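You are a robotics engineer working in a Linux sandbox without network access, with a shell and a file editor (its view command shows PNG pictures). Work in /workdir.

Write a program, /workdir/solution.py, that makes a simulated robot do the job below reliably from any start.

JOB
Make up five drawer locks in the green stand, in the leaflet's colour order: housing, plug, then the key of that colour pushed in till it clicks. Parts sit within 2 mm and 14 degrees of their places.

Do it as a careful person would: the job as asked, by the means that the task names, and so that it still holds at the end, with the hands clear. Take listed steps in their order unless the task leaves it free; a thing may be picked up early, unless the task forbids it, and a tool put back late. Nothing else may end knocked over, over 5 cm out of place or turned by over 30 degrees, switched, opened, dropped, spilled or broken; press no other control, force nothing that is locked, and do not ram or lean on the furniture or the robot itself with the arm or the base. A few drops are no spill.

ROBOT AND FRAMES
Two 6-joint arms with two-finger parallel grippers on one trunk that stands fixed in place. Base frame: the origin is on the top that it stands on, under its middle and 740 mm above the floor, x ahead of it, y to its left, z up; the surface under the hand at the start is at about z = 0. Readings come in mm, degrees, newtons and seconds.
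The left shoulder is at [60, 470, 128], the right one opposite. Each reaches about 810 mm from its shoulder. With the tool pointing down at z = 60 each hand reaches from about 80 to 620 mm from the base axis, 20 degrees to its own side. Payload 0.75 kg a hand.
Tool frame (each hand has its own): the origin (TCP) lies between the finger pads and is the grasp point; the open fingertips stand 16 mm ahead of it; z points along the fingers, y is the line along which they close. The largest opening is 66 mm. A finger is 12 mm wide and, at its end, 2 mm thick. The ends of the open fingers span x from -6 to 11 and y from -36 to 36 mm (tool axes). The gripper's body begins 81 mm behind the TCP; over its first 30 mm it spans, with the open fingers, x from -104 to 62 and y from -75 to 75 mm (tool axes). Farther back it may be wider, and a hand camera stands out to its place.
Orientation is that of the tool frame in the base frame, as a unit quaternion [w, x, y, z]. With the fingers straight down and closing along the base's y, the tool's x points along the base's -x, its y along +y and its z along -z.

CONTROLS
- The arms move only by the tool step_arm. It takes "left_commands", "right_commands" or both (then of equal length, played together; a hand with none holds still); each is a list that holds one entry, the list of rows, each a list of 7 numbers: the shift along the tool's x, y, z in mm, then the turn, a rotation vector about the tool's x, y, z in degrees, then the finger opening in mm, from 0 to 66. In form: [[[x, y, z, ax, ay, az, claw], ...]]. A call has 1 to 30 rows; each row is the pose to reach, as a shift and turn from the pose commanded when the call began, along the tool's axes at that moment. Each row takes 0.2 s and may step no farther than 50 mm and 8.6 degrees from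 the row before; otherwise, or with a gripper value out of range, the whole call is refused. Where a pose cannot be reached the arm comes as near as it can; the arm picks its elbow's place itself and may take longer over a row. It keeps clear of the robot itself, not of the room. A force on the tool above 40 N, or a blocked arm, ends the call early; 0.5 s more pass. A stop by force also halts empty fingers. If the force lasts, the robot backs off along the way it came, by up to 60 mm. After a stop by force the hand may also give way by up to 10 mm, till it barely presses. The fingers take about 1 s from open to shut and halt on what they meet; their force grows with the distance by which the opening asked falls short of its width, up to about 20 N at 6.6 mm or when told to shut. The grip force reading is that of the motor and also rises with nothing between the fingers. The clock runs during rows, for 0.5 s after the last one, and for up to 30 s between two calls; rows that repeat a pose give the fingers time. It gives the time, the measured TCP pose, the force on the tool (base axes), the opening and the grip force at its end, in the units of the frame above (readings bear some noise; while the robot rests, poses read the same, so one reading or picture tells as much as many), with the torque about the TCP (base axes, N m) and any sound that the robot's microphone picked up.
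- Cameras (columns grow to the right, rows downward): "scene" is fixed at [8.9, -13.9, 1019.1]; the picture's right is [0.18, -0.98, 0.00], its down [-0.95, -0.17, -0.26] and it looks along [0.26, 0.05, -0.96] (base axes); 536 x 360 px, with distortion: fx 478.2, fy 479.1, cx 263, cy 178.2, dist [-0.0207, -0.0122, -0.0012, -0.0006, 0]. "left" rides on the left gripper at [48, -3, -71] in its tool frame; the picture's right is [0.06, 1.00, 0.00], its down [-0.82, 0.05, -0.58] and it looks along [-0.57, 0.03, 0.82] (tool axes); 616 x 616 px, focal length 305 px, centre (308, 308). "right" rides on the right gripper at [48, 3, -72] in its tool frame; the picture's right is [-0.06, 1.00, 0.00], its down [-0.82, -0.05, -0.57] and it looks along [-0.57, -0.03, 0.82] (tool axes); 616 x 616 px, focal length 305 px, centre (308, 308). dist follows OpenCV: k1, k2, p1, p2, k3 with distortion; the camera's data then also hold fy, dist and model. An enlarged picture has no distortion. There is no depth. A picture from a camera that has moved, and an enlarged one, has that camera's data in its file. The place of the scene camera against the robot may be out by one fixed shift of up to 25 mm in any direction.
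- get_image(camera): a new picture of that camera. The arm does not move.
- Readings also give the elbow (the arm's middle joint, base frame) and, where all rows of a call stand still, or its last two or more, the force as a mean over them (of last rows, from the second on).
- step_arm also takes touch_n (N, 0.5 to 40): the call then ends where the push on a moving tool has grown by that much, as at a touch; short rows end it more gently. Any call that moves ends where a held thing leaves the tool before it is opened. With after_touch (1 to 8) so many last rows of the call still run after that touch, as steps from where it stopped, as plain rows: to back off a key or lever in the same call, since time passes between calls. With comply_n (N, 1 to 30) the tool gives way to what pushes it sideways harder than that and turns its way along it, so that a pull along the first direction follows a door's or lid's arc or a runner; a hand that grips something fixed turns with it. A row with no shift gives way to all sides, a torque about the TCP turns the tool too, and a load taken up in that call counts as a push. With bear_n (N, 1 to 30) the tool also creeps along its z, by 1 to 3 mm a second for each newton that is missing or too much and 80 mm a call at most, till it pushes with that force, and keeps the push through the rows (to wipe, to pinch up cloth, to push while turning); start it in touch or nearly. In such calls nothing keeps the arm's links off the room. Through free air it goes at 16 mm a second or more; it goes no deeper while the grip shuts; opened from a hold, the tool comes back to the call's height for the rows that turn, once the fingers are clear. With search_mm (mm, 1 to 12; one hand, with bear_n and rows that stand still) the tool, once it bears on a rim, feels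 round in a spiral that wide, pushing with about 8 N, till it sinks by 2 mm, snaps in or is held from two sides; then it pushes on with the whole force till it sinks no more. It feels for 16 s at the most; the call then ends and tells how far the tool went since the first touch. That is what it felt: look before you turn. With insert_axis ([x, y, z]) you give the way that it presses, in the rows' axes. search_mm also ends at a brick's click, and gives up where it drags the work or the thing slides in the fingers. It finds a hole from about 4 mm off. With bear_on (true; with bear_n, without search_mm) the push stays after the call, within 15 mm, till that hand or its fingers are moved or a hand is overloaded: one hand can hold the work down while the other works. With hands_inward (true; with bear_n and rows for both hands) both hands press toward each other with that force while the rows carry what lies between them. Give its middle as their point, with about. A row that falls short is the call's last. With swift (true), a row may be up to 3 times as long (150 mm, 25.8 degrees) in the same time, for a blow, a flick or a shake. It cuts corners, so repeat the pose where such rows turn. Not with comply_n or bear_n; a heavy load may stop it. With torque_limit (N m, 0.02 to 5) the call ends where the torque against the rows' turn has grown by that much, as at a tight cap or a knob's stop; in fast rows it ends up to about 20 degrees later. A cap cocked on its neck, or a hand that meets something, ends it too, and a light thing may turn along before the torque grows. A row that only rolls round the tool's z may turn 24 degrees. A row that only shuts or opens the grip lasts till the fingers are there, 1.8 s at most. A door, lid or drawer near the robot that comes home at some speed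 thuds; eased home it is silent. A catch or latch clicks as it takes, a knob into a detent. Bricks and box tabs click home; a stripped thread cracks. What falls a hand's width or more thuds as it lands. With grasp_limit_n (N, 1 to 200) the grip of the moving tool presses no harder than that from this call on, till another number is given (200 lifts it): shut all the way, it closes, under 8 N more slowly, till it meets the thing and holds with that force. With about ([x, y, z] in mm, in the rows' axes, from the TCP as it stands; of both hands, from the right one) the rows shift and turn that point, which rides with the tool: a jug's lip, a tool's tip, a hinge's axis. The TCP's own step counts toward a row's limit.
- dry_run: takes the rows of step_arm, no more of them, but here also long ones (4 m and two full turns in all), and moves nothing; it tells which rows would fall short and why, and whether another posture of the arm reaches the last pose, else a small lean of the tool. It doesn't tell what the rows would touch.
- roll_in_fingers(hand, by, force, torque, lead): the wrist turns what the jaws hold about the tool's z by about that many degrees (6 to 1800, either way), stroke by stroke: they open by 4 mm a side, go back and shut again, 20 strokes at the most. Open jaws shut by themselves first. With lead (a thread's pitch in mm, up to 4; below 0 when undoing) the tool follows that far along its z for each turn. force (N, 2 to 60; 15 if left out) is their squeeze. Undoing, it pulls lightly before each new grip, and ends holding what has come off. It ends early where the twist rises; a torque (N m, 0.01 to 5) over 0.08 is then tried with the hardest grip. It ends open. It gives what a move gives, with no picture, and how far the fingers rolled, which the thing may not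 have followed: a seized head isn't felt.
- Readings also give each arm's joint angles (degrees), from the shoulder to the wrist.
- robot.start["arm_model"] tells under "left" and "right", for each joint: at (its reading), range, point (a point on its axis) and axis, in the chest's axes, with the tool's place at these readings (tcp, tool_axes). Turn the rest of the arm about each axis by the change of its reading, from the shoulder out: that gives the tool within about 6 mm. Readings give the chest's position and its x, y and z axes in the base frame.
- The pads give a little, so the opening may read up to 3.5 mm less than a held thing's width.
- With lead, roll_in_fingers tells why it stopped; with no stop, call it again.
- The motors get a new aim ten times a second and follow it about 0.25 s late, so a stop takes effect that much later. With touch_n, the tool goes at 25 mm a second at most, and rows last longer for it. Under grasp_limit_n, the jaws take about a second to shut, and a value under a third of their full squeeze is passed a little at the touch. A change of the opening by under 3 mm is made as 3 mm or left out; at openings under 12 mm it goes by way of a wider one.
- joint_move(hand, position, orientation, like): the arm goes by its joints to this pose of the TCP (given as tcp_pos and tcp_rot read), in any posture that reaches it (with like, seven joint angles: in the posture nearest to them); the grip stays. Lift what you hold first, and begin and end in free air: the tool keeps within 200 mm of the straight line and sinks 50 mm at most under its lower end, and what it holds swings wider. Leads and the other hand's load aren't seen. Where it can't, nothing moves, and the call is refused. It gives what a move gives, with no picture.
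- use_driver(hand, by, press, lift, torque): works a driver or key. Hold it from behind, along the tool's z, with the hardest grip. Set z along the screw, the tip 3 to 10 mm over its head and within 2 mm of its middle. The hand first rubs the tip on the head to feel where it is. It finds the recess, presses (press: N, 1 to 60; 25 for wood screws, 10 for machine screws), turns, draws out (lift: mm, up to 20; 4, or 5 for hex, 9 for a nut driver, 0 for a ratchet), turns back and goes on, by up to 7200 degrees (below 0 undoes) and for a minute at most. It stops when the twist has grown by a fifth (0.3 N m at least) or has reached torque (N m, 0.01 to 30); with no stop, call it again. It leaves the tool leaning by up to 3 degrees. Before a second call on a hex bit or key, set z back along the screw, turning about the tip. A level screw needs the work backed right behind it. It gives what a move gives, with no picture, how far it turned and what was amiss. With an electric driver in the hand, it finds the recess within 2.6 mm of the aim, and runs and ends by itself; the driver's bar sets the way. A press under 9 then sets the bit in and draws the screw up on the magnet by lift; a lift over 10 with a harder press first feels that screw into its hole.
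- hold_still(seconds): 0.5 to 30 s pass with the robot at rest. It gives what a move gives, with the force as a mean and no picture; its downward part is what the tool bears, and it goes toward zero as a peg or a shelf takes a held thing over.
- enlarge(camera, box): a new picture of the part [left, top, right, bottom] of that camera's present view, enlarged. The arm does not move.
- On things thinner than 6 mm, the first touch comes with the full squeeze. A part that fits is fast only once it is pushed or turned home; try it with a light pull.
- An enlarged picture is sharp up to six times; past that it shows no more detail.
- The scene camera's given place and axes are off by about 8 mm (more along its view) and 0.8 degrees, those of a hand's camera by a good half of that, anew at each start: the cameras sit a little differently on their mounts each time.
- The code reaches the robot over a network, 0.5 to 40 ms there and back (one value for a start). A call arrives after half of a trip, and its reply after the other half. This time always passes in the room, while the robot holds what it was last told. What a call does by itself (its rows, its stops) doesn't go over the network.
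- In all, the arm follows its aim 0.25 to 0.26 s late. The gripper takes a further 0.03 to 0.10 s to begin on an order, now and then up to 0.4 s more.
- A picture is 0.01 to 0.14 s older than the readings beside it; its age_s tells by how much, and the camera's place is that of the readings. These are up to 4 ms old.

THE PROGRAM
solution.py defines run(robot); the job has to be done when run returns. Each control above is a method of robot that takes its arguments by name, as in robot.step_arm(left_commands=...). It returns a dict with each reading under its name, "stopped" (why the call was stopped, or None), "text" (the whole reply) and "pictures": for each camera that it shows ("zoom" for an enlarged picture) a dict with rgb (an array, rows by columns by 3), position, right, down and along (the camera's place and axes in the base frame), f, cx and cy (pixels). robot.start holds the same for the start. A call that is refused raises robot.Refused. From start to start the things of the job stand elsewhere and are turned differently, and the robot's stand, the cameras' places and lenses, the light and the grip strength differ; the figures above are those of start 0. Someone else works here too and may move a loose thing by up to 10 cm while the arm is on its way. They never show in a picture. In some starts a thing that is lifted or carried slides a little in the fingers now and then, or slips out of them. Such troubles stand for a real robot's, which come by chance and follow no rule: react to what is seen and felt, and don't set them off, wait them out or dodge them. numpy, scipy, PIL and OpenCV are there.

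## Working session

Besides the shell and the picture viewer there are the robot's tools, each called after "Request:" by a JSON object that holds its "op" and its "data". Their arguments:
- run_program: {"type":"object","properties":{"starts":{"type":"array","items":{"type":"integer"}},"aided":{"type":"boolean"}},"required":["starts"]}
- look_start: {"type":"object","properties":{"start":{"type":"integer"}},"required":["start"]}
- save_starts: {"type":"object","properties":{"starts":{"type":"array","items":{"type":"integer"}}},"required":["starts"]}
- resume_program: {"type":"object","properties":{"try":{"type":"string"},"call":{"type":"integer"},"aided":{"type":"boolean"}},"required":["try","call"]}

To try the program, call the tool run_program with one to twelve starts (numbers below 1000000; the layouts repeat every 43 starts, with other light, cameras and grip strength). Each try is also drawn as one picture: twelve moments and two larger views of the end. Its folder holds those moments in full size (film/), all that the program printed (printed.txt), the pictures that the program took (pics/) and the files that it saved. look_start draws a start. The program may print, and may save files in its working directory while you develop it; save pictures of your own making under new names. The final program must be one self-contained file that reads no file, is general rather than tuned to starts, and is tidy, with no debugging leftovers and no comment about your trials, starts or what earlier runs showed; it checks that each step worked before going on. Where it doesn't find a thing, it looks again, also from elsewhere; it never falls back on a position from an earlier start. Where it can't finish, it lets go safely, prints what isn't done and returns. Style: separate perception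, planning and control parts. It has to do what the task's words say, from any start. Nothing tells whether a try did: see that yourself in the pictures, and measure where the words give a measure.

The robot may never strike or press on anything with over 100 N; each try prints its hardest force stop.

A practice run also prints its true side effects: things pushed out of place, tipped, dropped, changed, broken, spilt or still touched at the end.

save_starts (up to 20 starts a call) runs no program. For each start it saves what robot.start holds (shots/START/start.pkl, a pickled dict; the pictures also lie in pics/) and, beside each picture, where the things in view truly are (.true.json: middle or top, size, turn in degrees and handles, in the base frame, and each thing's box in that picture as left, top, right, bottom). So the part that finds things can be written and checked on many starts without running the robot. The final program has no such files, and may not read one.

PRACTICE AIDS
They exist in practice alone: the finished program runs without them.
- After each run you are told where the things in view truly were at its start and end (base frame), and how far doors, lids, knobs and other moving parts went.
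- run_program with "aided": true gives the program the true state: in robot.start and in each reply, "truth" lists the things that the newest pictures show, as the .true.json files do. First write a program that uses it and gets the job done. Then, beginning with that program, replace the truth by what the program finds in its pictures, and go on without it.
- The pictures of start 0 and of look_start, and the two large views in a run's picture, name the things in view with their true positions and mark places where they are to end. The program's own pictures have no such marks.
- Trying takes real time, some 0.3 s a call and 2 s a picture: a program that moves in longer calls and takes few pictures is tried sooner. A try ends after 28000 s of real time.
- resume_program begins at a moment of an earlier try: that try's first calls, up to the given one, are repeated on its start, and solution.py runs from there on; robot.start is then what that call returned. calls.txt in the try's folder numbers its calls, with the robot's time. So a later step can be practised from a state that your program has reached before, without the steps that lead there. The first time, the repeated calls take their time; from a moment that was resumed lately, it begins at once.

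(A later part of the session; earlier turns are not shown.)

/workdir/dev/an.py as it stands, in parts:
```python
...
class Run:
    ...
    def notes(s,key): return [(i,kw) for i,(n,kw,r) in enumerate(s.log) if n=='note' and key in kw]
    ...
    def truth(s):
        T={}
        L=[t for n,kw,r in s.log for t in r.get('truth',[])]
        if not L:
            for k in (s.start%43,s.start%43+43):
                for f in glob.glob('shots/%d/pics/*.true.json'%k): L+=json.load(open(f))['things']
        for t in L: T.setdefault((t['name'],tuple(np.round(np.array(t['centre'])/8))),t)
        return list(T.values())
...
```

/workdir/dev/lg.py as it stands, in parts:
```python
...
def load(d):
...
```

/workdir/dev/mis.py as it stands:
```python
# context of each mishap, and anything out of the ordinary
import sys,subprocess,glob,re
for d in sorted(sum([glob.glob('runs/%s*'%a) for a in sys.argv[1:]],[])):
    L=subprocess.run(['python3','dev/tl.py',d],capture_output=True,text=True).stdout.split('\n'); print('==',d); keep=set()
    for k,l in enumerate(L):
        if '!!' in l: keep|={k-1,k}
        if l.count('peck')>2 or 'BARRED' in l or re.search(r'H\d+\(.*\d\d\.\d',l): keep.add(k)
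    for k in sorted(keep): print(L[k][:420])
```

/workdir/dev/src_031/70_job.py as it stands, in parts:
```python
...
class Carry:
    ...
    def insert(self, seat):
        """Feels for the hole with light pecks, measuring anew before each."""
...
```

```bash
cd /workdir; export OMP_NUM_THREADS=1 OPENBLAS_NUM_THREADS=1; python3 dev/mis.py 031_start16 2>&1 | cut -c1-260 | head -70; cat dev/src/40_kin.py
```

```text
== runs/031_start16
1179 c494 t583 PICK key l cinf (174.5 -434.5 4.3) lean97 DRAG r c-84 lean35(8.8 44.1) STOP stopped in row 8 (right hand): the arm was blocked (arm near 
1185 !!the right arm was stopped: stopped in row 8 (right hand): the arm was blocked (arm near the robot's body); the commanded pose is now the measured one STOP stopped in row 6 (right hand): the arm was blocked (upper ar 
1187 !!the right arm was stopped: stopped in row 6 (right hand): the arm was blocked (upper arm on something outside); the commanded pose is now the measured one 
1188 c499 t594 PICK key l cinf (174.5 -434.5 4.3) lean97 DRAG r c-84 lean35(8.8 44.1) STOP stopped in row 7 (right hand): the arm was blocked (arm near 
1193 !!the right arm was stopped: stopped in row 7 (right hand): the arm was blocked (arm near the robot's body); the commanded pose is now the measured one STOP stopped in row 5 (right hand): the arm was blocked (upper ar 
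1195 !!the right arm was stopped: stopped in row 5 (right hand): the arm was blocked (upper arm on something outside); the commanded pose is now the measured one 
1196 c503 t599 PICK key l cinf (174.5 -434.5 4.3) lean97 DRAG r c-84 lean35(8.8 44.1) STOP stopped in row 7 (right hand): the arm was blocked (arm near 
1201 !!the right arm was stopped: stopped in row 7 (right hand): the arm was blocked (arm near the robot's body); the commanded pose is now the measured one STOP stopped in row 5 (right hand): the arm was blocked (upper ar 
1203 !!the right arm was stopped: stopped in row 5 (right hand): the arm was blocked (upper arm on something outside); the commanded pose is now the measured one 
1204 c507 t605 PICK key l cinf (174.5 -434.5 4.3) lean97 DRAG r c-84 lean35(8.8 44.1) STOP stopped in row 6 (right hand): the arm was blocked (arm near 
1209 !!the right arm was stopped: stopped in row 6 (right hand): the arm was blocked (arm near the robot's body); the commanded pose is now the measured one STOP stopped in row 5 (right hand): the arm was blocked (upper ar 
1211 !!the right arm was stopped: stopped in row 5 (right hand): the arm was blocked (upper arm on something outside); the commanded pose is now the measured one 
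1212 c511 t611 PICK key l cinf (174.5 -434.5 4.3) lean97 DRAG r c-84 lean35(8.8 44.1) STOP stopped in row 7 (right hand): the arm was blocked (arm near 
1217 !!the right arm was stopped: stopped in row 7 (right hand): the arm was blocked (arm near the robot's body); the commanded pose is now the measured one STOP stopped in row 5 (right hand): the arm was blocked (upper ar 
1219 !!the right arm was stopped: stopped in row 5 (right hand): the arm was blocked (upper arm on something outside); the commanded pose is now the measured one 
1220 c515 t616 PICK key l cinf (174.5 -434.5 4.3) lean97 DRAG r c-84 lean35(8.8 44.1) STOP stopped in row 6 (right hand): the arm was blocked (arm near 
1225 !!the right arm was stopped: stopped in row 6 (right hand): the arm was blocked (arm near the robot's body); the commanded pose is now the measured one STOP stopped in row 5 (right hand): the arm was blocked (upper ar 
1227 !!the right arm was stopped: stopped in row 5 (right hand): the arm was blocked (upper arm on something outside); the commanded pose is now the measured one 
1228 c519 t622 PICK key l cinf (174.5 -434.5 4.3) lean97 DRAG r c-84 lean35(8.8 44.1) STOP stopped in row 6 (right hand): the arm was blocked (arm near 
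1233 !!the right arm was stopped: stopped in row 6 (right hand): the arm was blocked (arm near the robot's body); the commanded pose is now the measured one STOP stopped in row 5 (right hand): the arm was blocked (upper ar 
1235 !!the right arm was stopped: stopped in row 5 (right hand): the arm was blocked (upper arm on something outside); the commanded pose is now the measured one 


# ---------------------------------------------------------------- planning: kinematics and clearance

# The readings that belong to true joints, and the elbow angle past which a hand is near its own base.
JOINTS, FOLDED = [0, 1, 3, 4, 5, 6], 125.0


class Chain:
    """Kinematics of one arm, from the model that the robot gives of itself."""

    def __init__(self, start, side):
        model = start["arm_model"][side]
        chest = Pose(start["chest position"], orthonormal(np.array(start["chest axes"]).T))
        self.rest = np.array(model["at"])[JOINTS]
        self.low, self.high = np.array(model["range"])[JOINTS].T
        self.points = chest(np.array(model["point"])[JOINTS])
        self.axes = unit(np.array(model["axis"])[JOINTS] @ chest.R.T)
        self.tool = chest * Pose(model["tcp"], orthonormal(np.array(model["tool_axes"]).T))

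    def links(self, q):
        """The tool's pose, the joints' axes and a point on each of them."""
        R, t, axes, points = np.eye(3), np.zeros(3), [], []
        for j in range(6):
            axes.append(R @ self.axes[j] + 0 * q[..., :1])
            points.append(R @ self.points[j] + t + 0 * q[..., :1])
            R = R @ about(self.axes[j], q[..., j] - self.rest[j])
            t = points[j] - R @ self.points[j]
        return Pose(t, R) * self.tool, np.stack(axes, -2), np.stack(points, -2)

    def pose(self, q):
        return self.links(q)[0]

    def jacobian(self, q):
        tool, axes, points = self.links(q)
        return tool, np.vstack([np.radians(np.cross(axes, tool.p - points)).T, axes.T])

    def solve(self, goal, seed):
        """The joint angles next to a seed that give a pose, or None."""
        q = np.array(seed, float)
        for _ in range(30):
            tool, jac = self.jacobian(q)
            step = np.linalg.solve(jac.T @ jac + 1e-4 * np.eye(6), jac.T @ goal.minus(tool))
            q += step * min(1.0, 25.0 / max(np.abs(step).max(), 1e-9))
            if np.abs(step).max() < 2e-3:
                return q
        return None

    def reach(self, goals):
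        """Joint angles for poses in the arm's usual posture; NaN for a pose that is out of reach."""
        axes, (_, shoulder, elbow, _, wrist, _) = self.axes, self.points
        upper, fore = elbow - shoulder, wrist - elbow
        aim = goals(self.tool.inv()(wrist)) - shoulder
        cosine = ((aim ** 2).sum(-1) - upper @ upper - fore @ fore) / (2 * np.linalg.norm(upper) * np.linalg.norm(fore))

        def bend(axis, a, b, cosine):
            now = angle_about(axis, a, b)
            return np.sign(now) * np.degrees(np.arccos(np.clip(cosine, -1, 1))) - now

        d0, d2 = angle_about(axes[0], wrist - shoulder, aim), bend(axes[2], upper, fore, cosine)
        d1 = angle_about(axes[1], upper + about(axes[2], d2) @ fore, apply(about(axes[0], -d0), aim))
        rest = flipped(about(axes[0], d0) @ about(axes[1], d1) @ about(axes[2], d2)) @ goals.R @ self.tool.R.T
        d4 = bend(axes[4], axes[3], axes[5], rest @ axes[5] @ axes[3])
        d3 = angle_about(axes[3], about(axes[4], d4) @ axes[5], rest @ axes[5])
        d5 = angle_about(axes[5], axes[4], flipped(about(axes[3], d3) @ about(axes[4], d4)) @ rest @ axes[4])
        q = wrap(self.rest + np.stack([d0, d1, d2, d3, d4, d5], -1))
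        good = (np.abs(cosine) < 1) & np.all((q > self.low + 4) & (q < self.high - 4), -1)
        return np.where(good[..., None], q, np.nan)

    def strain(self, q):
        """A cost for postures near a straight or folded elbow, a straight wrist or a joint's end."""
        shortfalls = [(q[..., 2], 50, 14), (-q[..., 2], -145, -168), (q[..., 4], 35, 14), (-np.abs(q[..., 3]), -70, -130),
                      (np.minimum(q - self.low, self.high - q).min(-1), 16, 5)]
        cost = 0.02 * np.abs(q[..., 5])
        for value, easy, worst in shortfalls:
            share = np.maximum((easy - value) / (easy - worst), 0)
            cost = cost + np.where(share < 1, 40 * share ** 2, np.inf)
        return np.nan_to_num(cost, nan=np.inf, posinf=np.inf)


def clearance(centres, radii, solids, limit):
    """For each row of spheres, the least gap to any solid, up to a limit."""
    gaps = np.full(centres.shape[:2], float(limit))
    x, y, z = np.ascontiguousarray(np.moveaxis(centres, -1, 0), np.float32)
    for solid in solids:
        low, high, margin = solid.corners.min(0), solid.corners.max(0), np.float32(radii + limit)
        near = (z < high[2] + margin) & (x > low[0] - margin) & (x < high[0] + margin) & (y > low[1] - margin) & (y < high[1] + margin)
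        rows, columns = np.nonzero(near)
        gaps[rows, columns] = np.minimum(gaps[rows, columns], solid.distance(centres[rows, columns]) - radii[columns])
    return gaps.min(1)


def arm_clearance(chain, q, spheres, solids, limit, table=0.0):
    """The least gap between the forearm or some spheres on the tool and the solids or the table, for each posture."""
    gaps = []
    for first in range(0, len(q), 1000):
        tool, _, points = chain.links(q[first:first + 1000])
        forearm = points[:, 4:5] + np.linspace(0.15, 0.9, 6)[:, None] * (points[:, 2:3] - points[:, 4:5])
        centres, radii = np.concatenate([tool(spheres[:, :3]), forearm], 1), np.r_[spheres[:, 3], [40] * 6]
        gaps.append(np.minimum(clearance(centres, radii, solids, limit), (centres[..., 2] - radii).min(1) - table))
    return np.concatenate(gaps) if gaps else np.zeros(0)
```

View /workdir/runs/031_start16/film.png

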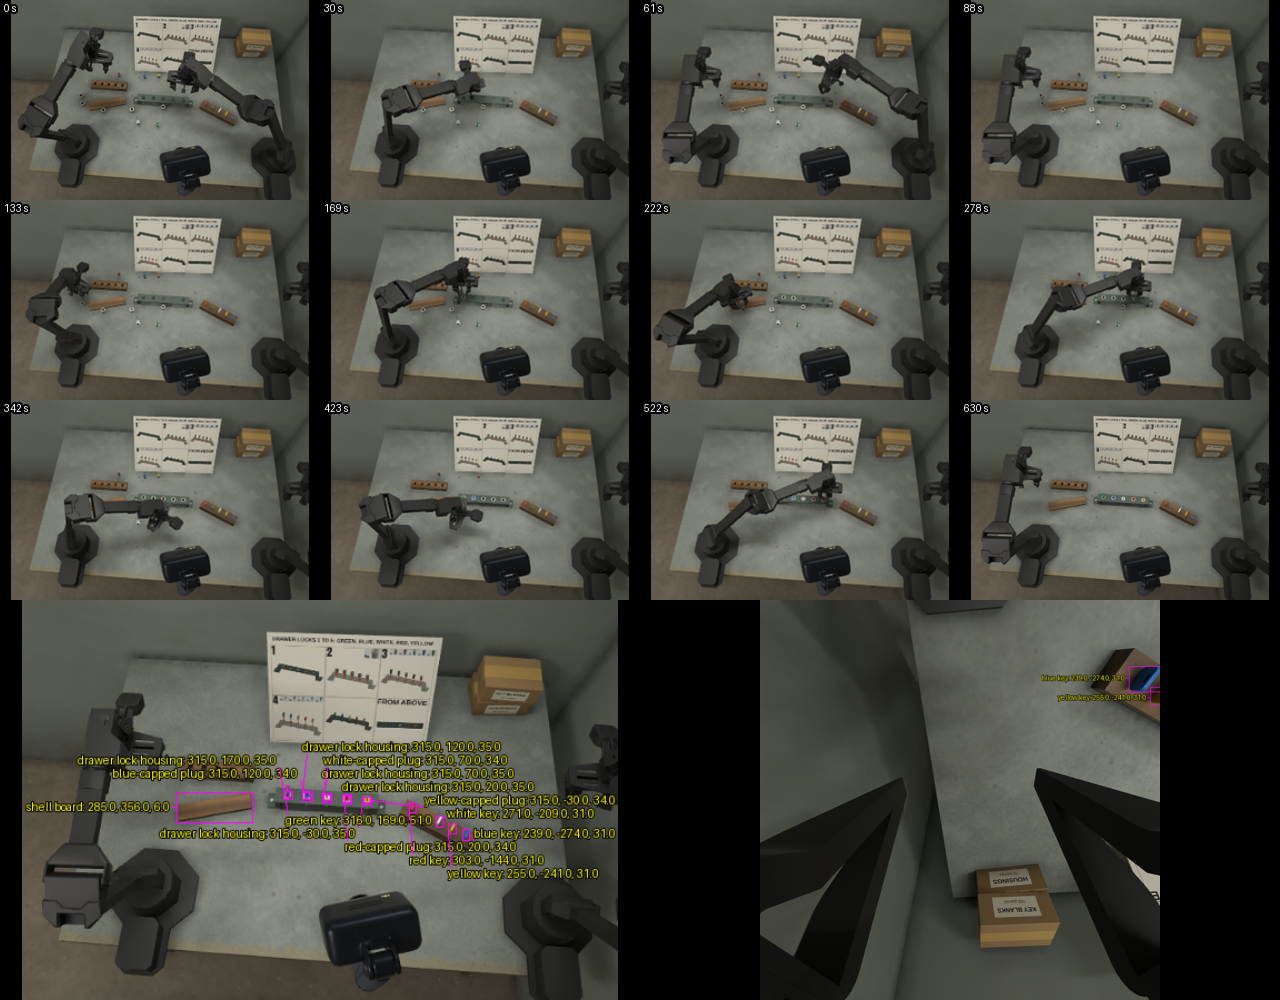

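```bash
cd /workdir; export OMP_NUM_THREADS=1 OPENBLAS_NUM_THREADS=1; cat dev/an.py | head -70; cat dev/tl.py | head -60; cat dev/pv.py; python3 - <<'E'
import pickle,numpy as np
np.set_printoptions(precision=1,suppress=True)
L=pickle.load(open('runs/031_start16/log.pkl','rb'))
for i,(n,kw,r) in enumerate(L):
    if n=='note':
        if 'surveyed' in kw:
            print(i,'SURV'); 
            for p in kw['surveyed']: print('   ',p[0],p[1],p[2][1],round(p[3],2), p[2][2][:,2])
        if 'spot' in kw and i<400 and kw['spot'][2] and kw['spot'][2][0]=='key': print(i,kw['spot'])
        if 'fallen' in kw: print(i,kw)
        if 'inspected' in kw and i>1000: print(i,'INSP',[(p[0],p[1],p[2][1],round(p[3],2)) for p in kw['found']])
E
```

```text
from tools import *
import pickle,time
def unplain(x):
    if isinstance(x,tuple) and len(x)==3 and isinstance(x[0],str) and x[0]=='POSE': return Pose(x[1],x[2])
    if isinstance(x,(list,tuple)): return type(x)(unplain(a) for a in x)
    if isinstance(x,dict): return {k:unplain(a) for k,a in x.items()}
    return x
KN={k.name:k for k in KINDS}
def mk(n,p,c,sc):
    P=Part(KN[n],p,dict.fromkeys(COLOURS,0.),sc); P.colour=c; return P
class Run:
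    def __init__(s,d):
        s.d=d if d.startswith('runs') else 'runs/'+d; s.log=[(n,unplain(kw),r) for n,kw,r in lg.load(s.d)]; s.start=int(s.d.split('start')[1])
    def notes(s,key): return [(i,kw) for i,(n,kw,r) in enumerate(s.log) if n=='note' and key in kw]
    def view(s,i):
        while not (s.log[i][0]=='note' and 'cam' in s.log[i][1]): i-=1
        kw=s.log[i][1]; v=vw(list(s.log[i-1][2]['pictures'].values())[0]); v.camera=kw['cam']; tool=kw['tool']; v.tool=tool
        for side in (1,-1):
            for c in (FINGER_CORNERS,FINGER_ROOT): v.hide(tool(finger_points(c,kw['width'],side)))
        m=2*int(0.25*v.scale(tool(FINGERTIP)))+3; v.hidden=cv2.dilate(v.hidden,np.ones((m,m),np.uint8)); return v
    def truth(s):
        T={}
        L=[t for n,kw,r in s.log for t in r.get('truth',[])]
        if not L:
            for k in (s.start%43,s.start%43+43):
                for f in glob.glob('shots/%d/pics/*.true.json'%k): L+=json.load(open(f))['things']
        for t in L: T.setdefault((t['name'],tuple(np.round(np.array(t['centre'])/8))),t)
        return list(T.values())
    def survey(s,k=0):
        W=World([(60,470,0),(60,-470,0)]); i,kw=s.notes('surveyed')[k]; W.stand=kw['stand']; W.boards=kw['boards']; l=s.notes('leaflet')[-1][1]; W.leaflet=l['leaflet']
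        W.locks=[Lock(j,c) for j,c in enumerate(l['order'])]
        lo=s.notes('surveyed')[k-1][0] if k else 0
        V=[s.view(j) for j,_ in s.notes('tile') if lo<j<i]
        for v in V: v.hide(W.leaflet(rectangle(LEAFLET_HALF_WIDTH + 4, LEAFLET_HEIGHT / 2, 0, 30)[:, :3] + EY * (LEAFLET_HEIGHT / 2 - 3)))
        return W,V,[(mk(n,p,c,sc),Fit(p,sc,ct)) for n,c,p,sc,ct in kw['surveyed']]
def name_of(p): return 'drawer lock housing' if p.kind is HOUSING else p.colour+('-capped plug' if p.kind is PLUG else ' key')
def compare(found,T,verbose=True):
    T=[t for t in T if 'housing' in t['name'] or 'capped' in t['name'] or t['name'].endswith(' key')]; used=set(); out=[]; good=[]
    for p,f in found:
        c=[(np.linalg.norm(p.middle-t['centre']),j) for j,t in enumerate(T) if t['name']==name_of(p)]
        d,j=min(c) if c else (99,-1)
        if d<12 and j not in used and p.standing==(T[j]['tilt']<20): used.add(j); good.append((f.score,f.evidence,d,p.kind.name[0]+('' if p.standing else '_')))
        else: out.append('FALSE %s %s %s tilt%.0f s%.2f e%.0f'%(p.kind.name,p.colour,p.middle.round(),slant(p.pose.R[:,2]),f.score,f.evidence))
    out+=['MISS %s %s t%d'%(t['name'],t['centre'],t['tilt']) for j,t in enumerate(T) if j not in used]
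    return ' '.join('%s%.0f/%.0f'%(k,100*s,e) for s,e,d,k in sorted(good)[:15])+' maxd %.1f'%max([g[2] for g in good]+[0]),out
def show(V,found,W,sc=0.45,cols=6,spots=False):
    ims=[]
    for v in V:
        im=np.clip(v.rgb[:,:,::-1]*1.25,0,255).astype(np.uint8); n=0
        for p,f in found:
            if v.shows(v.project(p.middle)): n+=1; im=draw(v,placed(p.kind.model(1.5)(p.pose.inv()(v.camera.p)),p.pose),im)
        for b in W.boards: im=draw(v,placed(board_model(b.p[2])(b.inv()(v.camera.p)),b),im,(255,255,0))
        if spots:
            for s,uv,_ in busy_spots(v,W): n+=1; cv2.circle(im,tuple(uv.astype(int)),8,(0,0,255),2); cv2.putText(im,'%.0f'%(s*1000),tuple(uv.astype(int)+12),0,1,(0,0,255),2)
            v.forget()
        if n: ims.append(im)
    mont(ims,cols,'view/m1.png',sc)
if __name__=='__main__':
    R=Run(sys.argv[1]); W,V,F=R.survey(); g,o=compare(F,R.truth()); print(g); print('\n'.join(o))
    print([kw['first'] for i,kw in R.notes('first')],R.notes('calibrated')[0][1],[kw['board'] for i,kw in R.notes('board')],len(R.notes('spot')))
    show(V,F,W,0.5,6,True)
from an import *
R=Run(sys.argv[1]); lo=int(sys.argv[2]) if len(sys.argv)>2 else 0; hi=int(sys.argv[3]) if len(sys.argv)>3 else 10**9; V='-v' in sys.argv
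f=lambda a:'('+' '.join('%.1f'%x for x in np.ravel(a))+')'; line=''; call=0; t=0
for i,(n,kw,r) in enumerate(R.log):
    if n not in('note','start'): call+=1; t=r.get('time_s',t)
    if not lo<=i<=hi: continue
    s=None
    if r.get('stopped'): s='STOP '+r['stopped'][:60]
    if r.get('heard'): s='<%s>'%r['heard']
    if n=='note':
        if 'pick' in kw: s='\n%d c%d t%d PICK %s %s c%.0f %s lean%.0f'%(i,call,t,kw['kind'],kw['side'][0],kw['cost'],f(kw['part'].p),slant(-kw['pick'].R[:,2]))
        elif 'inspected' in kw: s='saw['+' '.join('%s%s%.0f/%.0f'%(k[0],(c or '-')[0],100*su,np.linalg.norm(p.p-kw['inspected'].p)) for k,c,p,su in kw['found'])+']'
        elif 'second' in kw: s='2nd%.0f%s'%(100*kw['score'],f(kw['shift']))
        elif 'grasp' in kw: s='g'+f(kw['grasp'][:3])
        elif 'held' in kw: s='H%.0f'%(100*kw['score'])+(f(kw['held'].minus(kw['guess'])) if V or np.abs(kw['held'].minus(kw['guess'])).max()>3 else '')
        elif 'place' in kw: s='%s c%.0f'%('SEAT' if kw['is_seat'] else 'REST'+f(kw['place'].p),kw['cost'])
        elif 'refit' in kw: s='S%.0f'%(100*kw['score'])+(f(kw['refit'].minus(kw['guess'])[:3]) if V else '')
        elif 'peck' in kw: s='peck%.1f%s'%(kw['depth'],f(kw['peck'][:2]))
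        elif 'driven' in kw: s='drv%.1f'%kw['driven'][2]
        elif 'down' in kw: s='down'+f(kw['down'][:3])
        elif 'seated' in kw: s='IN%.0f/%.0f%s'%(100*kw['score'],100*kw['support'],f(kw['off'][[0,1,2,5]]))
        elif 'drag' in kw: s='DRAG %s c%.0f lean%.0f%s'%(kw['side'][0],kw['cost'],slant(-kw['drag'].R[:,2]),f(kw['pull'][:2]))
        elif 'pressed' in kw: s='press'+f(kw['pressed'][:3])+'%.0fN'%kw['force'][2]
        elif 'dragged' in kw: s='dr'+f(kw['dragged'][:3])+'%.0fN'%kw['force'][2]
        elif 'let_fall' in kw: s='LETFALL'
        elif 'barred' in kw: s='BARRED'
        elif 'mishap' in kw: s='\n%d !!%s'%(i,kw['mishap'])
        elif 'surveyed' in kw: s='\n%d SURVEY %d parts %d boards'%(i,len(kw['surveyed']),len(kw['boards']))
        elif 'creep' in kw and V: s='\n   cr%s F%s sh%.1f'%(f(kw['creep'][:3]),f(kw['force']),kw['short'])
    if s: print(s,end=' ')
print()
# show the pictures before given note indices with the fitted models
from an import *
R=Run(sys.argv[1]); ims=[]; ids=[int(a) for a in sys.argv[2:] if a.isdigit()]
for i in ids:
    v=R.view(i); im=np.clip(v.rgb[:,:,::-1]*1.3,0,255).astype(np.uint8); im[v.hidden>0]//=2
    j=i
    while 'cam' not in R.log[j][1]: j-=1
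    j+=1; kind=None
    for k in range(j,0,-1):
        if R.log[k][0]=='note' and 'pick' in R.log[k][1]: kind=KN[R.log[k][1]['kind']]; break
    def dr(kind,p,seated=False,col=(0,255,255)):
        if '-n' not in sys.argv: draw(v,placed(kind.model(1.5,seated=seated)(p.inv()(v.camera.p)),p),im,col)
    st=None
    while j<len(R.log) and R.log[j][0]=='note':
        kw=R.log[j][1]; j+=1
        if 'found' in kw:
            for k,c,p,s in kw['found']: dr(KN[k],p)
            dr(kind,kw['inspected'],col=(255,0,255))
        if 'second' in kw: dr(kind,kw['second'])
        if 'held' in kw: dr(kind,v.tool*kw['held'])
        if 'refit' in kw and abs(kw['refit'].p[2]-44)<6: st=kw['refit']; draw(v,placed(stand_model()(st.inv()(v.camera.p)),st),im,(255,255,0))
        if 'seated' in kw and st: dr(KN[kw['kind']],st*kw['seated'],True)
    cv2.putText(im,str(i),(5,25),0,.8,(0,0,255),2); ims.append(im)
mont(ims,min(len(ims),3 if len(ims)!=4 else 2) if len(ims)<7 else 4,'view/m1.png',.8 if len(ims)<7 else .65)
215 (0, array([ 298.6, -153.2,   20. ]), ('key', array([ 304.6, -142.7,   31. ]), np.float64(0.7923114555327606)))
218 (0, array([ 264.5, -236. ,   20. ]), ('key', array([ 258. , -238.6,   31. ]), np.float64(0.7567105459687954)))
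221 (0, array([ 247.5, -272.4,   20. ]), ('key', array([ 239.2, -268.1,   31. ]), np.float64(0.819494957740937)))
224 (0, array([ 298.8, -167.6,   20. ]), ('key', array([ 290.2, -173.6,   31. ]), np.float64(0.7969197237782439)))
229 (0, array([ 282.8, -204.1,   20. ]), ('key', array([ 273.9, -205.9,   31. ]), np.float64(0.7497897336816808)))
237 SURV
    housing white [240.9 369.   24. ] 0.68 [0.1 0.1 1. ]
    housing blue [281.4  70.9  23.9] 0.83 [ 0.  -0.1  1. ]
    housing yellow [255.1 226.2  24. ] 0.63 [ 0. -0.  1.]
    housing red [267.6 480.4  24. ] 0.68 [0. 0. 1.]
    housing green [310.5 496.6  24. ] 0.7 [0. 0. 1.]
    plug red [447.  317.4  33. ] 0.67 [0. 0. 1.]
    plug blue [447.7 180.1  33. ] 0.59 [ 0. -0.  1.]
    plug green [186.   91.5  33. ] 0.64 [-0.  0.  1.]
    plug white [189.4 187.8  33. ] 0.61 [ 0. -0.  1.]
    plug yellow [458.4 105.8  33. ] 0.64 [0. 0. 1.]
    key red [ 305.2 -143.6   59. ] 0.79 [ 0. -0.  1.]
    key yellow [ 257.7 -238.1   59. ] 0.76 [-0.  0.  1.]
    key blue [ 238.8 -269.3   59. ] 0.82 [-0. -0.  1.]
    key green [ 289.7 -172.9   59. ] 0.8 [-0.  0.  1.]
    key white [ 273.6 -205.6   59. ] 0.75 [-0.  0.  1.]
    housing None [336.9 -70.2  11.3] 0.42 [ 1.  -0.1  0.1]
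1001 INSP [('plug', 'yellow', array([459.1, 105.8,  33. ]), np.float64(0.72))]
1107 INSP [('key', 'green', array([ 290.3, -175.3,   59. ]), np.float64(0.76)), ('key', 'white', array([ 274.6, -207.7,   59. ]), np.float64(0.61)), ('key', 'blue', array([ 174.5, -434.5,    4.3]), np.float64(0.36)), ('key', 'yellow', array([ 242.7, -272.3,   59. ]), np.float64(0.49))]
```

```bash
cd /workdir; export OMP_NUM_THREADS=1 OPENBLAS_NUM_THREADS=1; python3 dev/tl.py 031_start16 1100 1190 | cut -c1-600; python3 dev/pv.py 031_start16 1107 && echo ok; python3 - <<'E'
import sys; sys.path.insert(0,'dev')
from an import *
R=Run('031_start16')
for i in range(1098,1110):
    n,kw,r=R.log[i]
    if n=='note': print(i,{k:(v if not isinstance(v,Pose) else v.p.round(1)) for k,v in kw.items() if k!='found'})
E
```

```text
saw[kg76/2 kw61/38 kb36/291 ky49/110] 
1108 c459 t541 PICK key l c67 (290.3 -175.3 59.0) lean47 2nd50(-0.9 -2.9 0.2) g(0.8 -0.1 0.1) H63(0.4 0.5 -2.0 2.8 8.2 0.0) SEAT c20 H68 S73 H68 S70 peck7.3(0.1 0.8) <snap> drv1.4 S56 IN74/80(2.1 1.1 0.1 1.7) 
1179 c494 t583 PICK key l cinf (174.5 -434.5 4.3) lean97 DRAG r c-84 lean35(8.8 44.1) STOP stopped in row 8 (right hand): the arm was blocked (arm near 
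1185 !!the right arm was stopped: stopped in row 8 (right hand): the arm was blocked (arm near the robot's body); the commanded pose is now the measured one STOP stopped in row 6 (right hand): the arm was blocked (upper ar 
1187 !!the right arm was stopped: stopped in row 6 (right hand): the arm was blocked (upper arm on something outside); the commanded pose is now the measured one 
1188 c499 t594 PICK key l cinf (174.5 -434.5 4.3) lean97 DRAG r c-84 lean35(8.8 44.1) STOP stopped in row 7 (right hand): the arm was blocked (arm near 
ok
1098 {'dz': np.float64(0.8334978069421801), 'kind': 'key', 'support': np.float64(0.36126298359217923)}
1099 {'dz': np.float64(2.2500416328281467), 'kind': 'key', 'support': np.float64(0.32724903484104056)}
1100 {'spot': (0, array([ 208.89, -376.69,   20.  ]), ('key', array([ 170.2 , -407.08,    0.9 ]), np.float64(0.36126298359217923)))}
1101 {'dz': np.float64(-0.022810559643311024), 'kind': 'key', 'support': np.float64(0.4908325712716306)}
1102 {'dz': np.float64(-0.033812753952574326), 'kind': 'key', 'support': np.float64(0.482461647324978)}
1103 {'dz': np.float64(-0.7574921936902825), 'kind': 'housing', 'support': np.float64(0.3056426974612297)}
1104 {'dz': np.float64(0.6468105377828639), 'kind': 'key', 'support': np.float64(0.312930260691742)}
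1105 {'spot': (0, array([ 184.08, -352.77,   20.  ]), ('key', array([ 243.29, -270.8 ,   31.03]), np.float64(0.4908325712716306)))}
1106 {'spot': (0, array([ 302.58, -179.64,   20.  ]), None)}
1107 {'inspected': array([ 289.7, -172.9,   59. ])}
1108 {'pick': array([ 292.8, -170.2,   53.9]), 'cost': np.float64(66.81292254491825), 'side': 'left', 'part': array([ 290.3, -175.3,   59. ]), 'kind': 'key'}
```

View /workdir/view/m1.png

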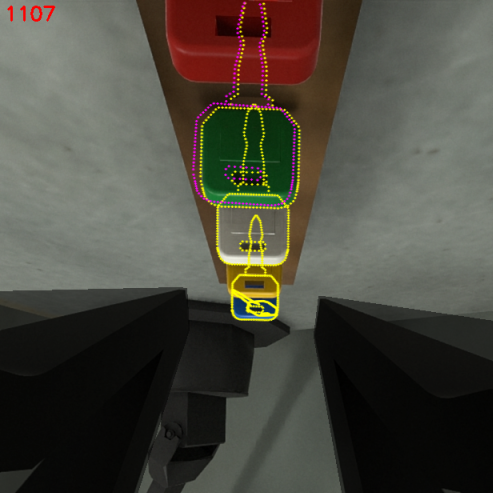

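```bash
cd /workdir; export OMP_NUM_THREADS=1 OPENBLAS_NUM_THREADS=1; python3 - <<'E'
import sys,glob,pickle,numpy as np
np.set_printoptions(precision=1,suppress=True,linewidth=200)
E={'left':[],'right':[]}
for d in sorted(glob.glob('runs/02[0-4]_*')+glob.glob('runs/031_*')):
    try: L=pickle.load(open(d+'/log.pkl','rb'))
    except Exception as e: continue
    for i,(n,kw,r) in enumerate(L):
        if n=='step_arm' and 'left_elbow' in r:
            side='left' if 'left_commands' in kw else 'right'
            if r.get('stopped') and 'left the tool' not in r['stopped']:
                print(d,i,side,r['stopped'][30:90],np.array(r[side+'_elbow']),np.array(r[side+'_tcp_pos']),np.array(r[side+'_joint angles']),np.array(r[side+'_contact_force']))
            elif not r.get('stopped'): E[side].append([*r[side+'_elbow'],*r[side+'_joint angles']])
for s in E:
    a=np.array(E[s]); print(s,len(a)); print(a.min(0)); print(a.max(0))
    k=np.argsort(-np.abs(a[:,1]))[:5]; print(a[k])
    k=np.argsort(a[:,0])[:3]; print(a[k])
L=pickle.load(open('runs/031_start16/log.pkl','rb'))
print(L[0][2]['arm_model']['right'])
print([ (t['name'],t.get('centre'),t.get('size')) for t in L[0][2]['truth'] if 'key' not in t['name'] and 'plug' not in t['name'] and 'housing' not in t['name']])
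E
```

```text
runs/031_start16 1182 right  the arm was blocked (arm near the robot's body); the comman [  70.  -467.2  434. ] [ 200.9 -429.2   82. ] [ 14.7  -9.4   0.  136.4   1.1  84.   -3.5] [ 0.   1.  -3.5]
runs/031_start16 1186 right  the arm was blocked (upper arm on something outside); the c [ -42.9 -568.9  399.1] [ 129.5 -372.7  207. ] [ 44.  -39.    0.  128.5   6.4 102.1  40.5] [ 0.9 -0.4  0.2]
runs/031_start16 1190 right  the arm was blocked (arm near the robot's body); the comman [  43.  -478.1  432.9] [ 175.6 -404.8   97.8] [ 25.5 -14.8   0.  137.7   2.6  87.3   8.1] [ 0.8 -0.5 -3.9]
runs/031_start16 1194 right  the arm was blocked (upper arm on something outside); the c [ -37.9 -568.9  399.9] [ 126.9 -370.2  205. ] [ 45.2 -38.3   0.  128.6   6.7 102.1  40.2] [1.5 0.  0.9]
runs/031_start16 1198 right  the arm was blocked (arm near the robot's body); the comman [  40.8 -479.   432.8] [ 174.6 -400.7  100.5] [ 26.6 -15.1   0.  137.3   3.   87.8   9. ] [ 0.4 -0.4 -3.4]
runs/031_start16 1202 right  the arm was blocked (upper arm on something outside); the c [ -43.1 -569.1  398.9] [ 127.1 -374.9  205.6] [ 44.  -39.    0.  128.9   6.5 102.6  39.6] [ 1.8 -0.9  0.4]
runs/031_start16 1206 right  the arm was blocked (arm near the robot's body); the comman [  37.9 -481.1  433. ] [ 173.1 -399.5  103.7] [ 27.3 -15.8   0.  137.1   3.1  88.5  10.1] [ 0.6 -0.5 -4.3]
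runs/031_start16 1210 right  the arm was blocked (upper arm on something outside); the c [ -40.2 -568.9  399.8] [ 126.4 -370.9  207. ] [ 44.8 -38.5   0.  128.4   6.9 102.4  40.4] [ 1.  -0.3  1.1]
runs/031_start16 1214 right  the arm was blocked (arm near the robot's body); the comman [  44.1 -477.8  433.1] [ 174.9 -399.7   98. ] [ 26.9 -14.6   0.  137.4   3.1  87.2   9.3] [ 0.7 -0.1 -4. ]
runs/031_start16 1218 right  the arm was blocked (upper arm on something outside); the c [ -38.1 -569.1  399.9] [ 126.2 -369.8  207.4] [ 45.3 -38.3   0.  128.1   6.9 102.6  40.5] [ 0.8 -0.3  0.3]
runs/031_start16 1222 right  the arm was blocked (arm near the robot's body); the comman [  40.9 -480.   433. ] [ 173.8 -395.1  103.8] [ 28.  -15.3   0.  136.6   3.6  88.4  10.5] [-0.9 -0.3 -4.3]
runs/031_start16 1226 right  the arm was blocked (upper arm on something outside); the c [ -39.  -568.9  400.1] [ 127.2 -371.2  205.3] [ 44.9 -38.5   0.  128.6   6.6 102.2  40.1] [ 1.6  0.8 -0.1]
runs/031_start16 1230 right  the arm was blocked (arm near the robot's body); the comman [  41.  -479.9  433.1] [ 175.6 -397.9  102.9] [ 27.4 -15.3   0.  136.8   3.2  88.   10.4] [-0.1 -0.3 -4. ]
runs/031_start16 1234 right  the arm was blocked (upper arm on something outside); the c [ -40.  -568.8  400.2] [ 127.  -372.1  205.7] [ 44.7 -38.6   0.  128.7   6.6 102.3  40.3] [1.4 0.  1. ]
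runs/031_start9 701 left the force on the tool passed its limit at 47 N (the readings [258. 475. 361.] [522.4 466.4 226. ] [ -1.4  29.1   0.   49.    4.5 110.3  30.4] [ 2.9 -0.8  7.4]
left 7579
[-149.1  196.   221.1   -8.3  -55.3    0.    15.7  -73.9   22.9 -158.9]
[272.9 671.1 434.3 162.7  61.1   0.  156.8  79.3 116.5 164.7]
[[113.  671.1 352.1 104.7 -54.1   0.  129.9   6.8 100.9 102.4]
 [-32.9 630.  372.1  59.7 -48.4   0.  128.9   6.4 106.   58.4]
 [196.8 617.  359.2 132.9 -52.3   0.  129.4   4.5 110.2 131.9]
 [-40.  615.  378.1  55.4 -46.4   0.  127.3   9.  101.3  60.5]
 [-43.  614.  377.   54.4 -46.7   0.  127.5   8.7 101.5  58.6]]
[[-149.1  469.1  351.1   -0.3  -54.4    0.   130.5   -1.1  114.9   -3.3]
 [ -90.   597.9  361.    40.5  -51.5    0.   129.6    5.   109.8   38.6]
 [ -86.1  542.9  386.9   26.6  -43.4    0.   124.8    2.2  107.5   25.5]]
right 8456
[-135.  -561.1  247.   -33.1  -54.1    0.    26.6  -65.9   26.3 -143.7]
[ 257.1 -194.9  434.3  116.2   55.9    0.   151.4   78.6  119.7  160.1]
[[  46.  -561.1  420.1   81.4  -28.8    0.   140.6    5.4   66.5   24. ]
 [  51.  -560.   419.9   84.2  -28.5    0.   142.3    3.1   64.    28.6]
 [-126.1 -557.   355.    25.2  -53.4    0.   131.2    4.9  107.    50.6]
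 [  47.9 -550.7  423.    81.4  -26.7    0.   143.8    5.7   61.2   23.8]
 [  48.9 -548.8  422.9   81.9  -26.4    0.   143.4    4.9   62.2   24.8]]
[[-135.  -543.1  352.1   20.4  -54.1    0.   130.2    8.9  112.2   44.1]
 [-126.1 -557.   355.    25.2  -53.4    0.   131.2    4.9  107.    50.6]
 [ -55.2 -480.   410.9    5.   -33.5    0.   145.2   11.2   69.9  -97.1]]
{'at': [63.27, 35.75, 0.0, 37.3, 0.09, 107.96, 63.05], 'range': [[-175.0, 175.0], [-104.0, 70.0], [0.0, 0.0], [2.0, 178.0], [-175.0, 175.0], [-105.0, 126.0], [-175.0, 175.0]], 'point': [[60.0, -470.0, -48.0], [60.0, -470.0, 0.0], [60.0, -470.0, 0.0], [160.6, -270.3, 208.7], [246.6, -99.4, 267.1], [289.6, -14.0, 296.2], [288.7, -15.6, 191.5]], 'axis': [[0.0, 0.0, 1.0], [-0.8932, 0.4498, 0.0], [0.0, 0.0, 0.0], [-0.8932, 0.4498, 0.0], [0.4302, 0.8543, 0.2917], [-0.8934, 0.4494, 0.0015], [-0.0092, -0.015, -0.9998]], 'slides': [False, False, False, False, False, False, False], 'tcp': [287.9, -17.0, 96.5], 'tool_axes': [[-1.0, -0.0035, 0.0085], [-0.0036, 0.9999, -0.015], [-0.0084, -0.015, -0.9999]]}
[]
```

```bash
cd /workdir; export OMP_NUM_THREADS=1 OPENBLAS_NUM_THREADS=1; for s in 3 9 12 14 18; do python3 dev/mis.py 031_start$s 2>&1 | cut -c1-420; done; ls runs/031_start16/film | head -20
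```

```text
== runs/031_start3
924 c386 t471 PICK plug l c30 (226.2 286.4 33.0) lean1 2nd69(0.3 0.1 -0.6) g(-0.3 0.0 -0.0) H69 SEAT c43 H67(-0.1 0.0 4.8 -0.0 -0.0 0.1) S68 H65 S68 peck12.1(-0.5 0.5) drv-0.9 S68 IN77/80(0.1 -0.6 -1.4 -0.2) 
1336 c571 t694 PICK key r c-7 (280.8 -383.7 59.0) lean3 2nd66(1.0 2.0 -4.2) g(-0.1 0.5 -0.7) STOP stopped in row 5 (right hand): the held thing left the tool; 
1364 !!the right arm was stopped: stopped in row 5 (right hand): the held thing left the tool; the commanded pose is now the measured one 
== runs/031_start9
559 c227 t301 PICK housing r c31 (311.9 -54.4 24.0) lean0 2nd64(-0.2 -0.0 -0.1) g(-0.5 -0.5 -1.5) H60 SEAT c43 H65 S66 H69 S65 peck7.2(-0.1 -0.3) drv5.9 S65 IN68/79(-0.1 -0.2 0.5 0.6) STOP stopped in row 6 (left hand): the force on the tool passed i 
702 !!the left arm was stopped: stopped in row 6 (left hand): the force on the tool passed its limit at 47 N (the readings are from after the stop); the commanded pose is now the measured one 
1157 c467 t586 PICK plug r c30 (360.1 -125.9 33.1) lean1 2nd56(0.5 0.3 -2.0) g(-0.6 -0.5 0.6) H58 SEAT c42 H56(-0.0 -0.0 0.2 0.4 -0.1 -3.3) S59 H57 S57 peck12.2(0.1 0.4) drv3.8 S53 IN68/74(-0.3 1.0 -2.1 3.2) 
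== runs/031_start12
256 c77 t100 PICK housing l c43 (400.5 370.5 24.0) lean1 saw[] 
264 !!a housing is no longer where it was seen 
== runs/031_start14
1039 c388 t494 PICK plug l c59 (224.3 305.6 33.0) lean27 2nd62(-0.1 0.1 0.1) g(-0.2 0.3 0.8) H70 SEAT c60 H67(0.4 -0.3 0.5 -3.4 1.0 2.8) S56 H67 S57 peck12.9(0.3 -0.7) drv5.1 S59 IN78/83(0.8 0.9 -1.2 -2.0) 
1652 c594 t761 PICK key r c-26 (440.3 -219.6 59.0) lean9 2nd60(0.2 0.7 -0.9) g(-0.3 0.3 -1.4) H72 SEAT c4 <thud> 
1684 !!the right arm was stopped: stopped in row 5 (right hand): the held thing left the tool; the commanded pose is now the measured one 
== runs/031_start18
740 c271 t338 PICK housing r c30 (436.4 -56.8 24.1) lean0 2nd64(0.0 0.0 0.2) g(-0.2 0.5 -5.8) H55 REST(400.0 -260.0 24.0) c90 H66 down(6.3 4.3 20.2) 
785 !!something is in the way of the housing 
00_0s.png
01_30s.png
02_61s.png
03_88s.png
04_133s.png
05_169s.png
06_222s.png
07_278s.png
08_342s.png
09_423s.png
10_522s.png
11_630s.png
```

```bash
cd /workdir; export OMP_NUM_THREADS=1 OPENBLAS_NUM_THREADS=1; python3 - <<'E'
import sys; sys.path.insert(0,'dev')
from an import *
np.set_printoptions(precision=1,suppress=True,linewidth=200)
R=Run('031_start9')
for i in range(690,712):
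    n,kw,r=R.log[i]
    if n=='note': print(i,{k:(v if not isinstance(v,Pose) else v.p.round(1)) for k,v in kw.items() if k not in('found','surveyed')})
    elif n=='step_arm':
        side='left' if 'left_commands' in kw else 'right'
        print(i,side,len(kw[side+'_commands'][0]),np.array(r[side+'_tcp_pos']),np.array(r[side+'_joint angles']),r['stopped'], r['time_s'])
        if i==701: print(np.array(kw[side+'_commands'][0])); print(r['text'])
print([ (t['name'],t.get('centre'),t.get('size')) for t in R.truth() if 'key' not in t['name'] and 'plug' not in t['name'] and 'housing' not in t['name']])
print()
R=Run('031_start18')
for i,kw in R.notes('surveyed'):
    print(i,[(b.p.round(),round(float(b.yaw))) for b in kw['boards']])
    print([(p[0],p[1],p[2].p.round(),round(p[3],2)) for p in kw['surveyed'] if p[0]=='key'])
print([kw['board'] for i,kw in R.notes('board')])
print([ (t['name'],t.get('centre'),t.get('size'),t.get('yaw')) for t in R.truth() if 'capped' not in t['name'] and 'housing' not in t['name']][:20])
E
python3 dev/tl.py 031_start18 700 900 | cut -c1-500
```

```text
690 {'tile': 21}
691 left 6 [389.  475.3 216.7] [-3.1 -0.6  0.  93.4  3.7 95.1 24.5] None 356.2
693 {'cam': array([347.1, 461.7, 302.1]), 'tool': array([381.8, 476.4, 216.6]), 'width': 65.8, 'side': 'left'}
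694 {'tile': 22}
696 {'cam': array([347.2, 461.7, 302.1]), 'tool': array([381.9, 476.4, 216.6]), 'width': 65.8, 'side': 'left'}
697 {'tile': 23}
699 {'cam': array([347.2, 461.7, 302.1]), 'tool': array([381.9, 476.4, 216.6]), 'width': 65.8, 'side': 'left'}
700 {'tile': 24}
701 left 6 [522.4 466.4 226. ] [ -1.4  29.1   0.   49.    4.5 110.3  30.4] stopped in row 6 (left hand): the force on the tool passed its limit at 47 N (the readings are from after the stop); the commanded pose is now the measured one 358.1
[[ -22.3  -14.8  -10.4    0.4    0.6    0.    66. ]
 [ -47.5  -29.   -18.3    0.4    0.4    0.    66. ]
 [ -73.3  -43.6  -23.3    0.5    0.3   -0.    66. ]
 [ -99.2  -58.6  -24.4    0.5    0.1   -0.    66. ]
 [-124.8  -73.7  -20.6    0.5   -0.    -0.1   66. ]
 [-124.8  -73.7  -20.6    0.5   -0.    -0.1   66. ]]
time_s: 358.1
left_tcp_pos: [522.4, 466.4, 226.0]
left_tcp_rot: [-0.08, -0.263, 0.961, -0.018]
left_contact_force: [2.9, -0.8, 7.4]
left_moment: [0.15, -0.85, 0.22]
left_grip_width: 65.8
left_finger_force: 0.1
left_joint angles: [-1.4, 29.1, 0.0, 49.0, 4.5, 110.3, 30.4]
left_elbow: [258.0, 475.0, 361.0]
right_tcp_pos: [263.6, -476.4, 241.0]
right_tcp_rot: [0.003, 0.01, 1.0, 0.027]
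right_contact_force: [0.7, 0.1, 0.4]
right_moment: [-0.08, 0.05, 0.0]
right_grip_width: 65.8
right_finger_force: 0.0
right_joint angles: [-4.8, -29.5, 0.0, 115.3, 3.1, 94.1, -3.6]
right_elbow: [-35.1, -461.9, 418.9]
left joints allow a turn about the tool's z of: [200.0, -140.0]
chest position: [-0.0, 0.2, 128.1]
chest axes: [[1.0, -0.0001, 0.0001], [0.0001, 1.0, 0.0001], [-0.0001, -0.0001, 1.0]]
stops so far: 1, the hardest at 47 N
stopped in row 6 (left hand): the force on the tool passed its limit at 47 N (the readings are from after the stop); the commanded pose is now the measured one
702 {'mishap': 'the left arm was stopped: stopped in row 6 (left hand): the force on the tool passed its limit at 47 N (the readings are from after the stop); the commanded pose is now the measured one'}
703 left 20 [151.7   7.3 208.9] [ 85.5  20.3   0.   67.5 -16.   89.6  86. ] None 362.7
705 {'cam': array([ 83.8,  15.9, 266.8]), 'tool': array([155.1,  15. , 206.2]), 'width': 65.8, 'side': 'left'}
706 {'tile': 1}
708 {'cam': array([ 83.8,  15.9, 266.8]), 'tool': array([155.1,  15. , 206.2]), 'width': 65.8, 'side': 'left'}
709 {'tile': 2}
711 {'cam': array([ 83.8,  15.9, 266.8]), 'tool': array([155.1,  15. , 206.2]), 'width': 65.8, 'side': 'left'}
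[('leaflet', [492.0, -76.0, 133.0], [420.0, 193.0, 265.0]), ('shell board', [185.0, 210.0, 6.0], [190.0, 44.0, 12.0])]

308 [(array([380., 209.,  24.]), 89), (array([214., 234.,  12.]), 57)]
[]
1080 [(array([382., 209.,  24.]), 90), (array([214., 233.,  12.]), 58)]
[('key', 'green', array([ 372., -253.,   58.]), np.float64(0.54)), ('key', 'blue', array([ 343., -357.,   59.]), np.float64(0.65)), ('key', 'red', array([ 383., -218.,   58.]), np.float64(0.72))]
1990 [(array([215., 234.,  12.]), 57), (array([379., 209.,  24.]), 89), (array([ 363., -288.,   32.]), 74)]
[('key', 'red', array([ 384., -219.,   58.]), np.float64(0.62)), ('key', 'white', array([ 364., -288.,   59.]), np.float64(0.75)), ('key', 'yellow', array([ 353., -323.,   59.]), np.float64(0.67))]
[(np.float32(0.6999351), [51, 65, 21]), (np.float32(0.65262526), [81, -68, 23]), (np.float32(0.7054096), [54, -74, -40]), (np.float32(0.6806787), [51, 47, 43]), (np.float32(0.33361274), [29, 11, 114])]
[('green key', [379.0, -253.0, 31.0], [6.0, 25.0, 56.0], -106.0), ('blue key', [349.0, -357.0, 31.0], [6.0, 25.0, 56.0], -106.0), ('white key', [369.0, -288.0, 31.0], [6.0, 25.0, 56.0], -106.0), ('red key', [390.0, -218.0, 31.0], [6.0, 25.0, 56.0], -106.0), ('yellow key', [359.0, -322.0, 31.0], [6.0, 25.0, 56.0], -106.0), ('plug holder', [385.0, 210.0, 12.0], [190.0, 44.0, 24.0], -90.0), ('shell board', [220.0, 234.0, 6.0], [190.0, 44.0, 12.0], -122.0), ('key holder', [369.0, -288.0, 16.0], [190.0, 44.0, 32.0], -106.0), ('leaflet', [583.0, -211.0, 133.0], [420.0, 193.0, 265.0], -92.0), ('green key', [380.0, -253.0, 31.0], [6.0, 25.0, 56.0], -106.0), ('green key', [379.0, -253.0, 54.0], [6.0, 25.0, 56.0], -107.0), ('green key', [377.0, -255.0, 77.0], [6.0, 25.0, 56.0], -107.0), ('green key', [316.0, 23.0, 101.0], [6.0, 25.0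, 56.0], -92.0), ('green key', [315.0, 21.0, 97.0], [6.0, 25.0, 56.0], -91.0), ('green key', [316.0, 20.0, 94.0], [6.0, 25.0, 56.0], -91.0), ('green key', [316.0, 19.0, 89.0], [6.0, 25.0, 56.0], -92.0), ('green key', [315.0, 20.0, 85.0], [6.0, 25.0, 56.0], -92.0), ('green key', [315.0, 19.0, 82.0], [6.0, 25.0, 56.0], -92.0), ('green key', [316.0, 19.0, 74.0], [6.0, 25.0, 56.0], -92.0), ('green key', [316.0, 19.0, 68.0], [6.0, 25.0, 56.0], -92.0)]
peck5.0(0.2 0.4) drv8.8 S66 IN63/74(-0.3 -0.3 -0.9 0.1) 
729 c269 t335 PICK housing r c42 (436.6 -58.1 24.0) lean0 saw[hy73/1] 
740 c271 t338 PICK housing r c30 (436.4 -56.8 24.1) lean0 2nd64(0.0 0.0 0.2) g(-0.2 0.5 -5.8) H55 REST(400.0 -260.0 24.0) c90 H66 down(6.3 4.3 20.2) 
785 !!something is in the way of the housing 
```

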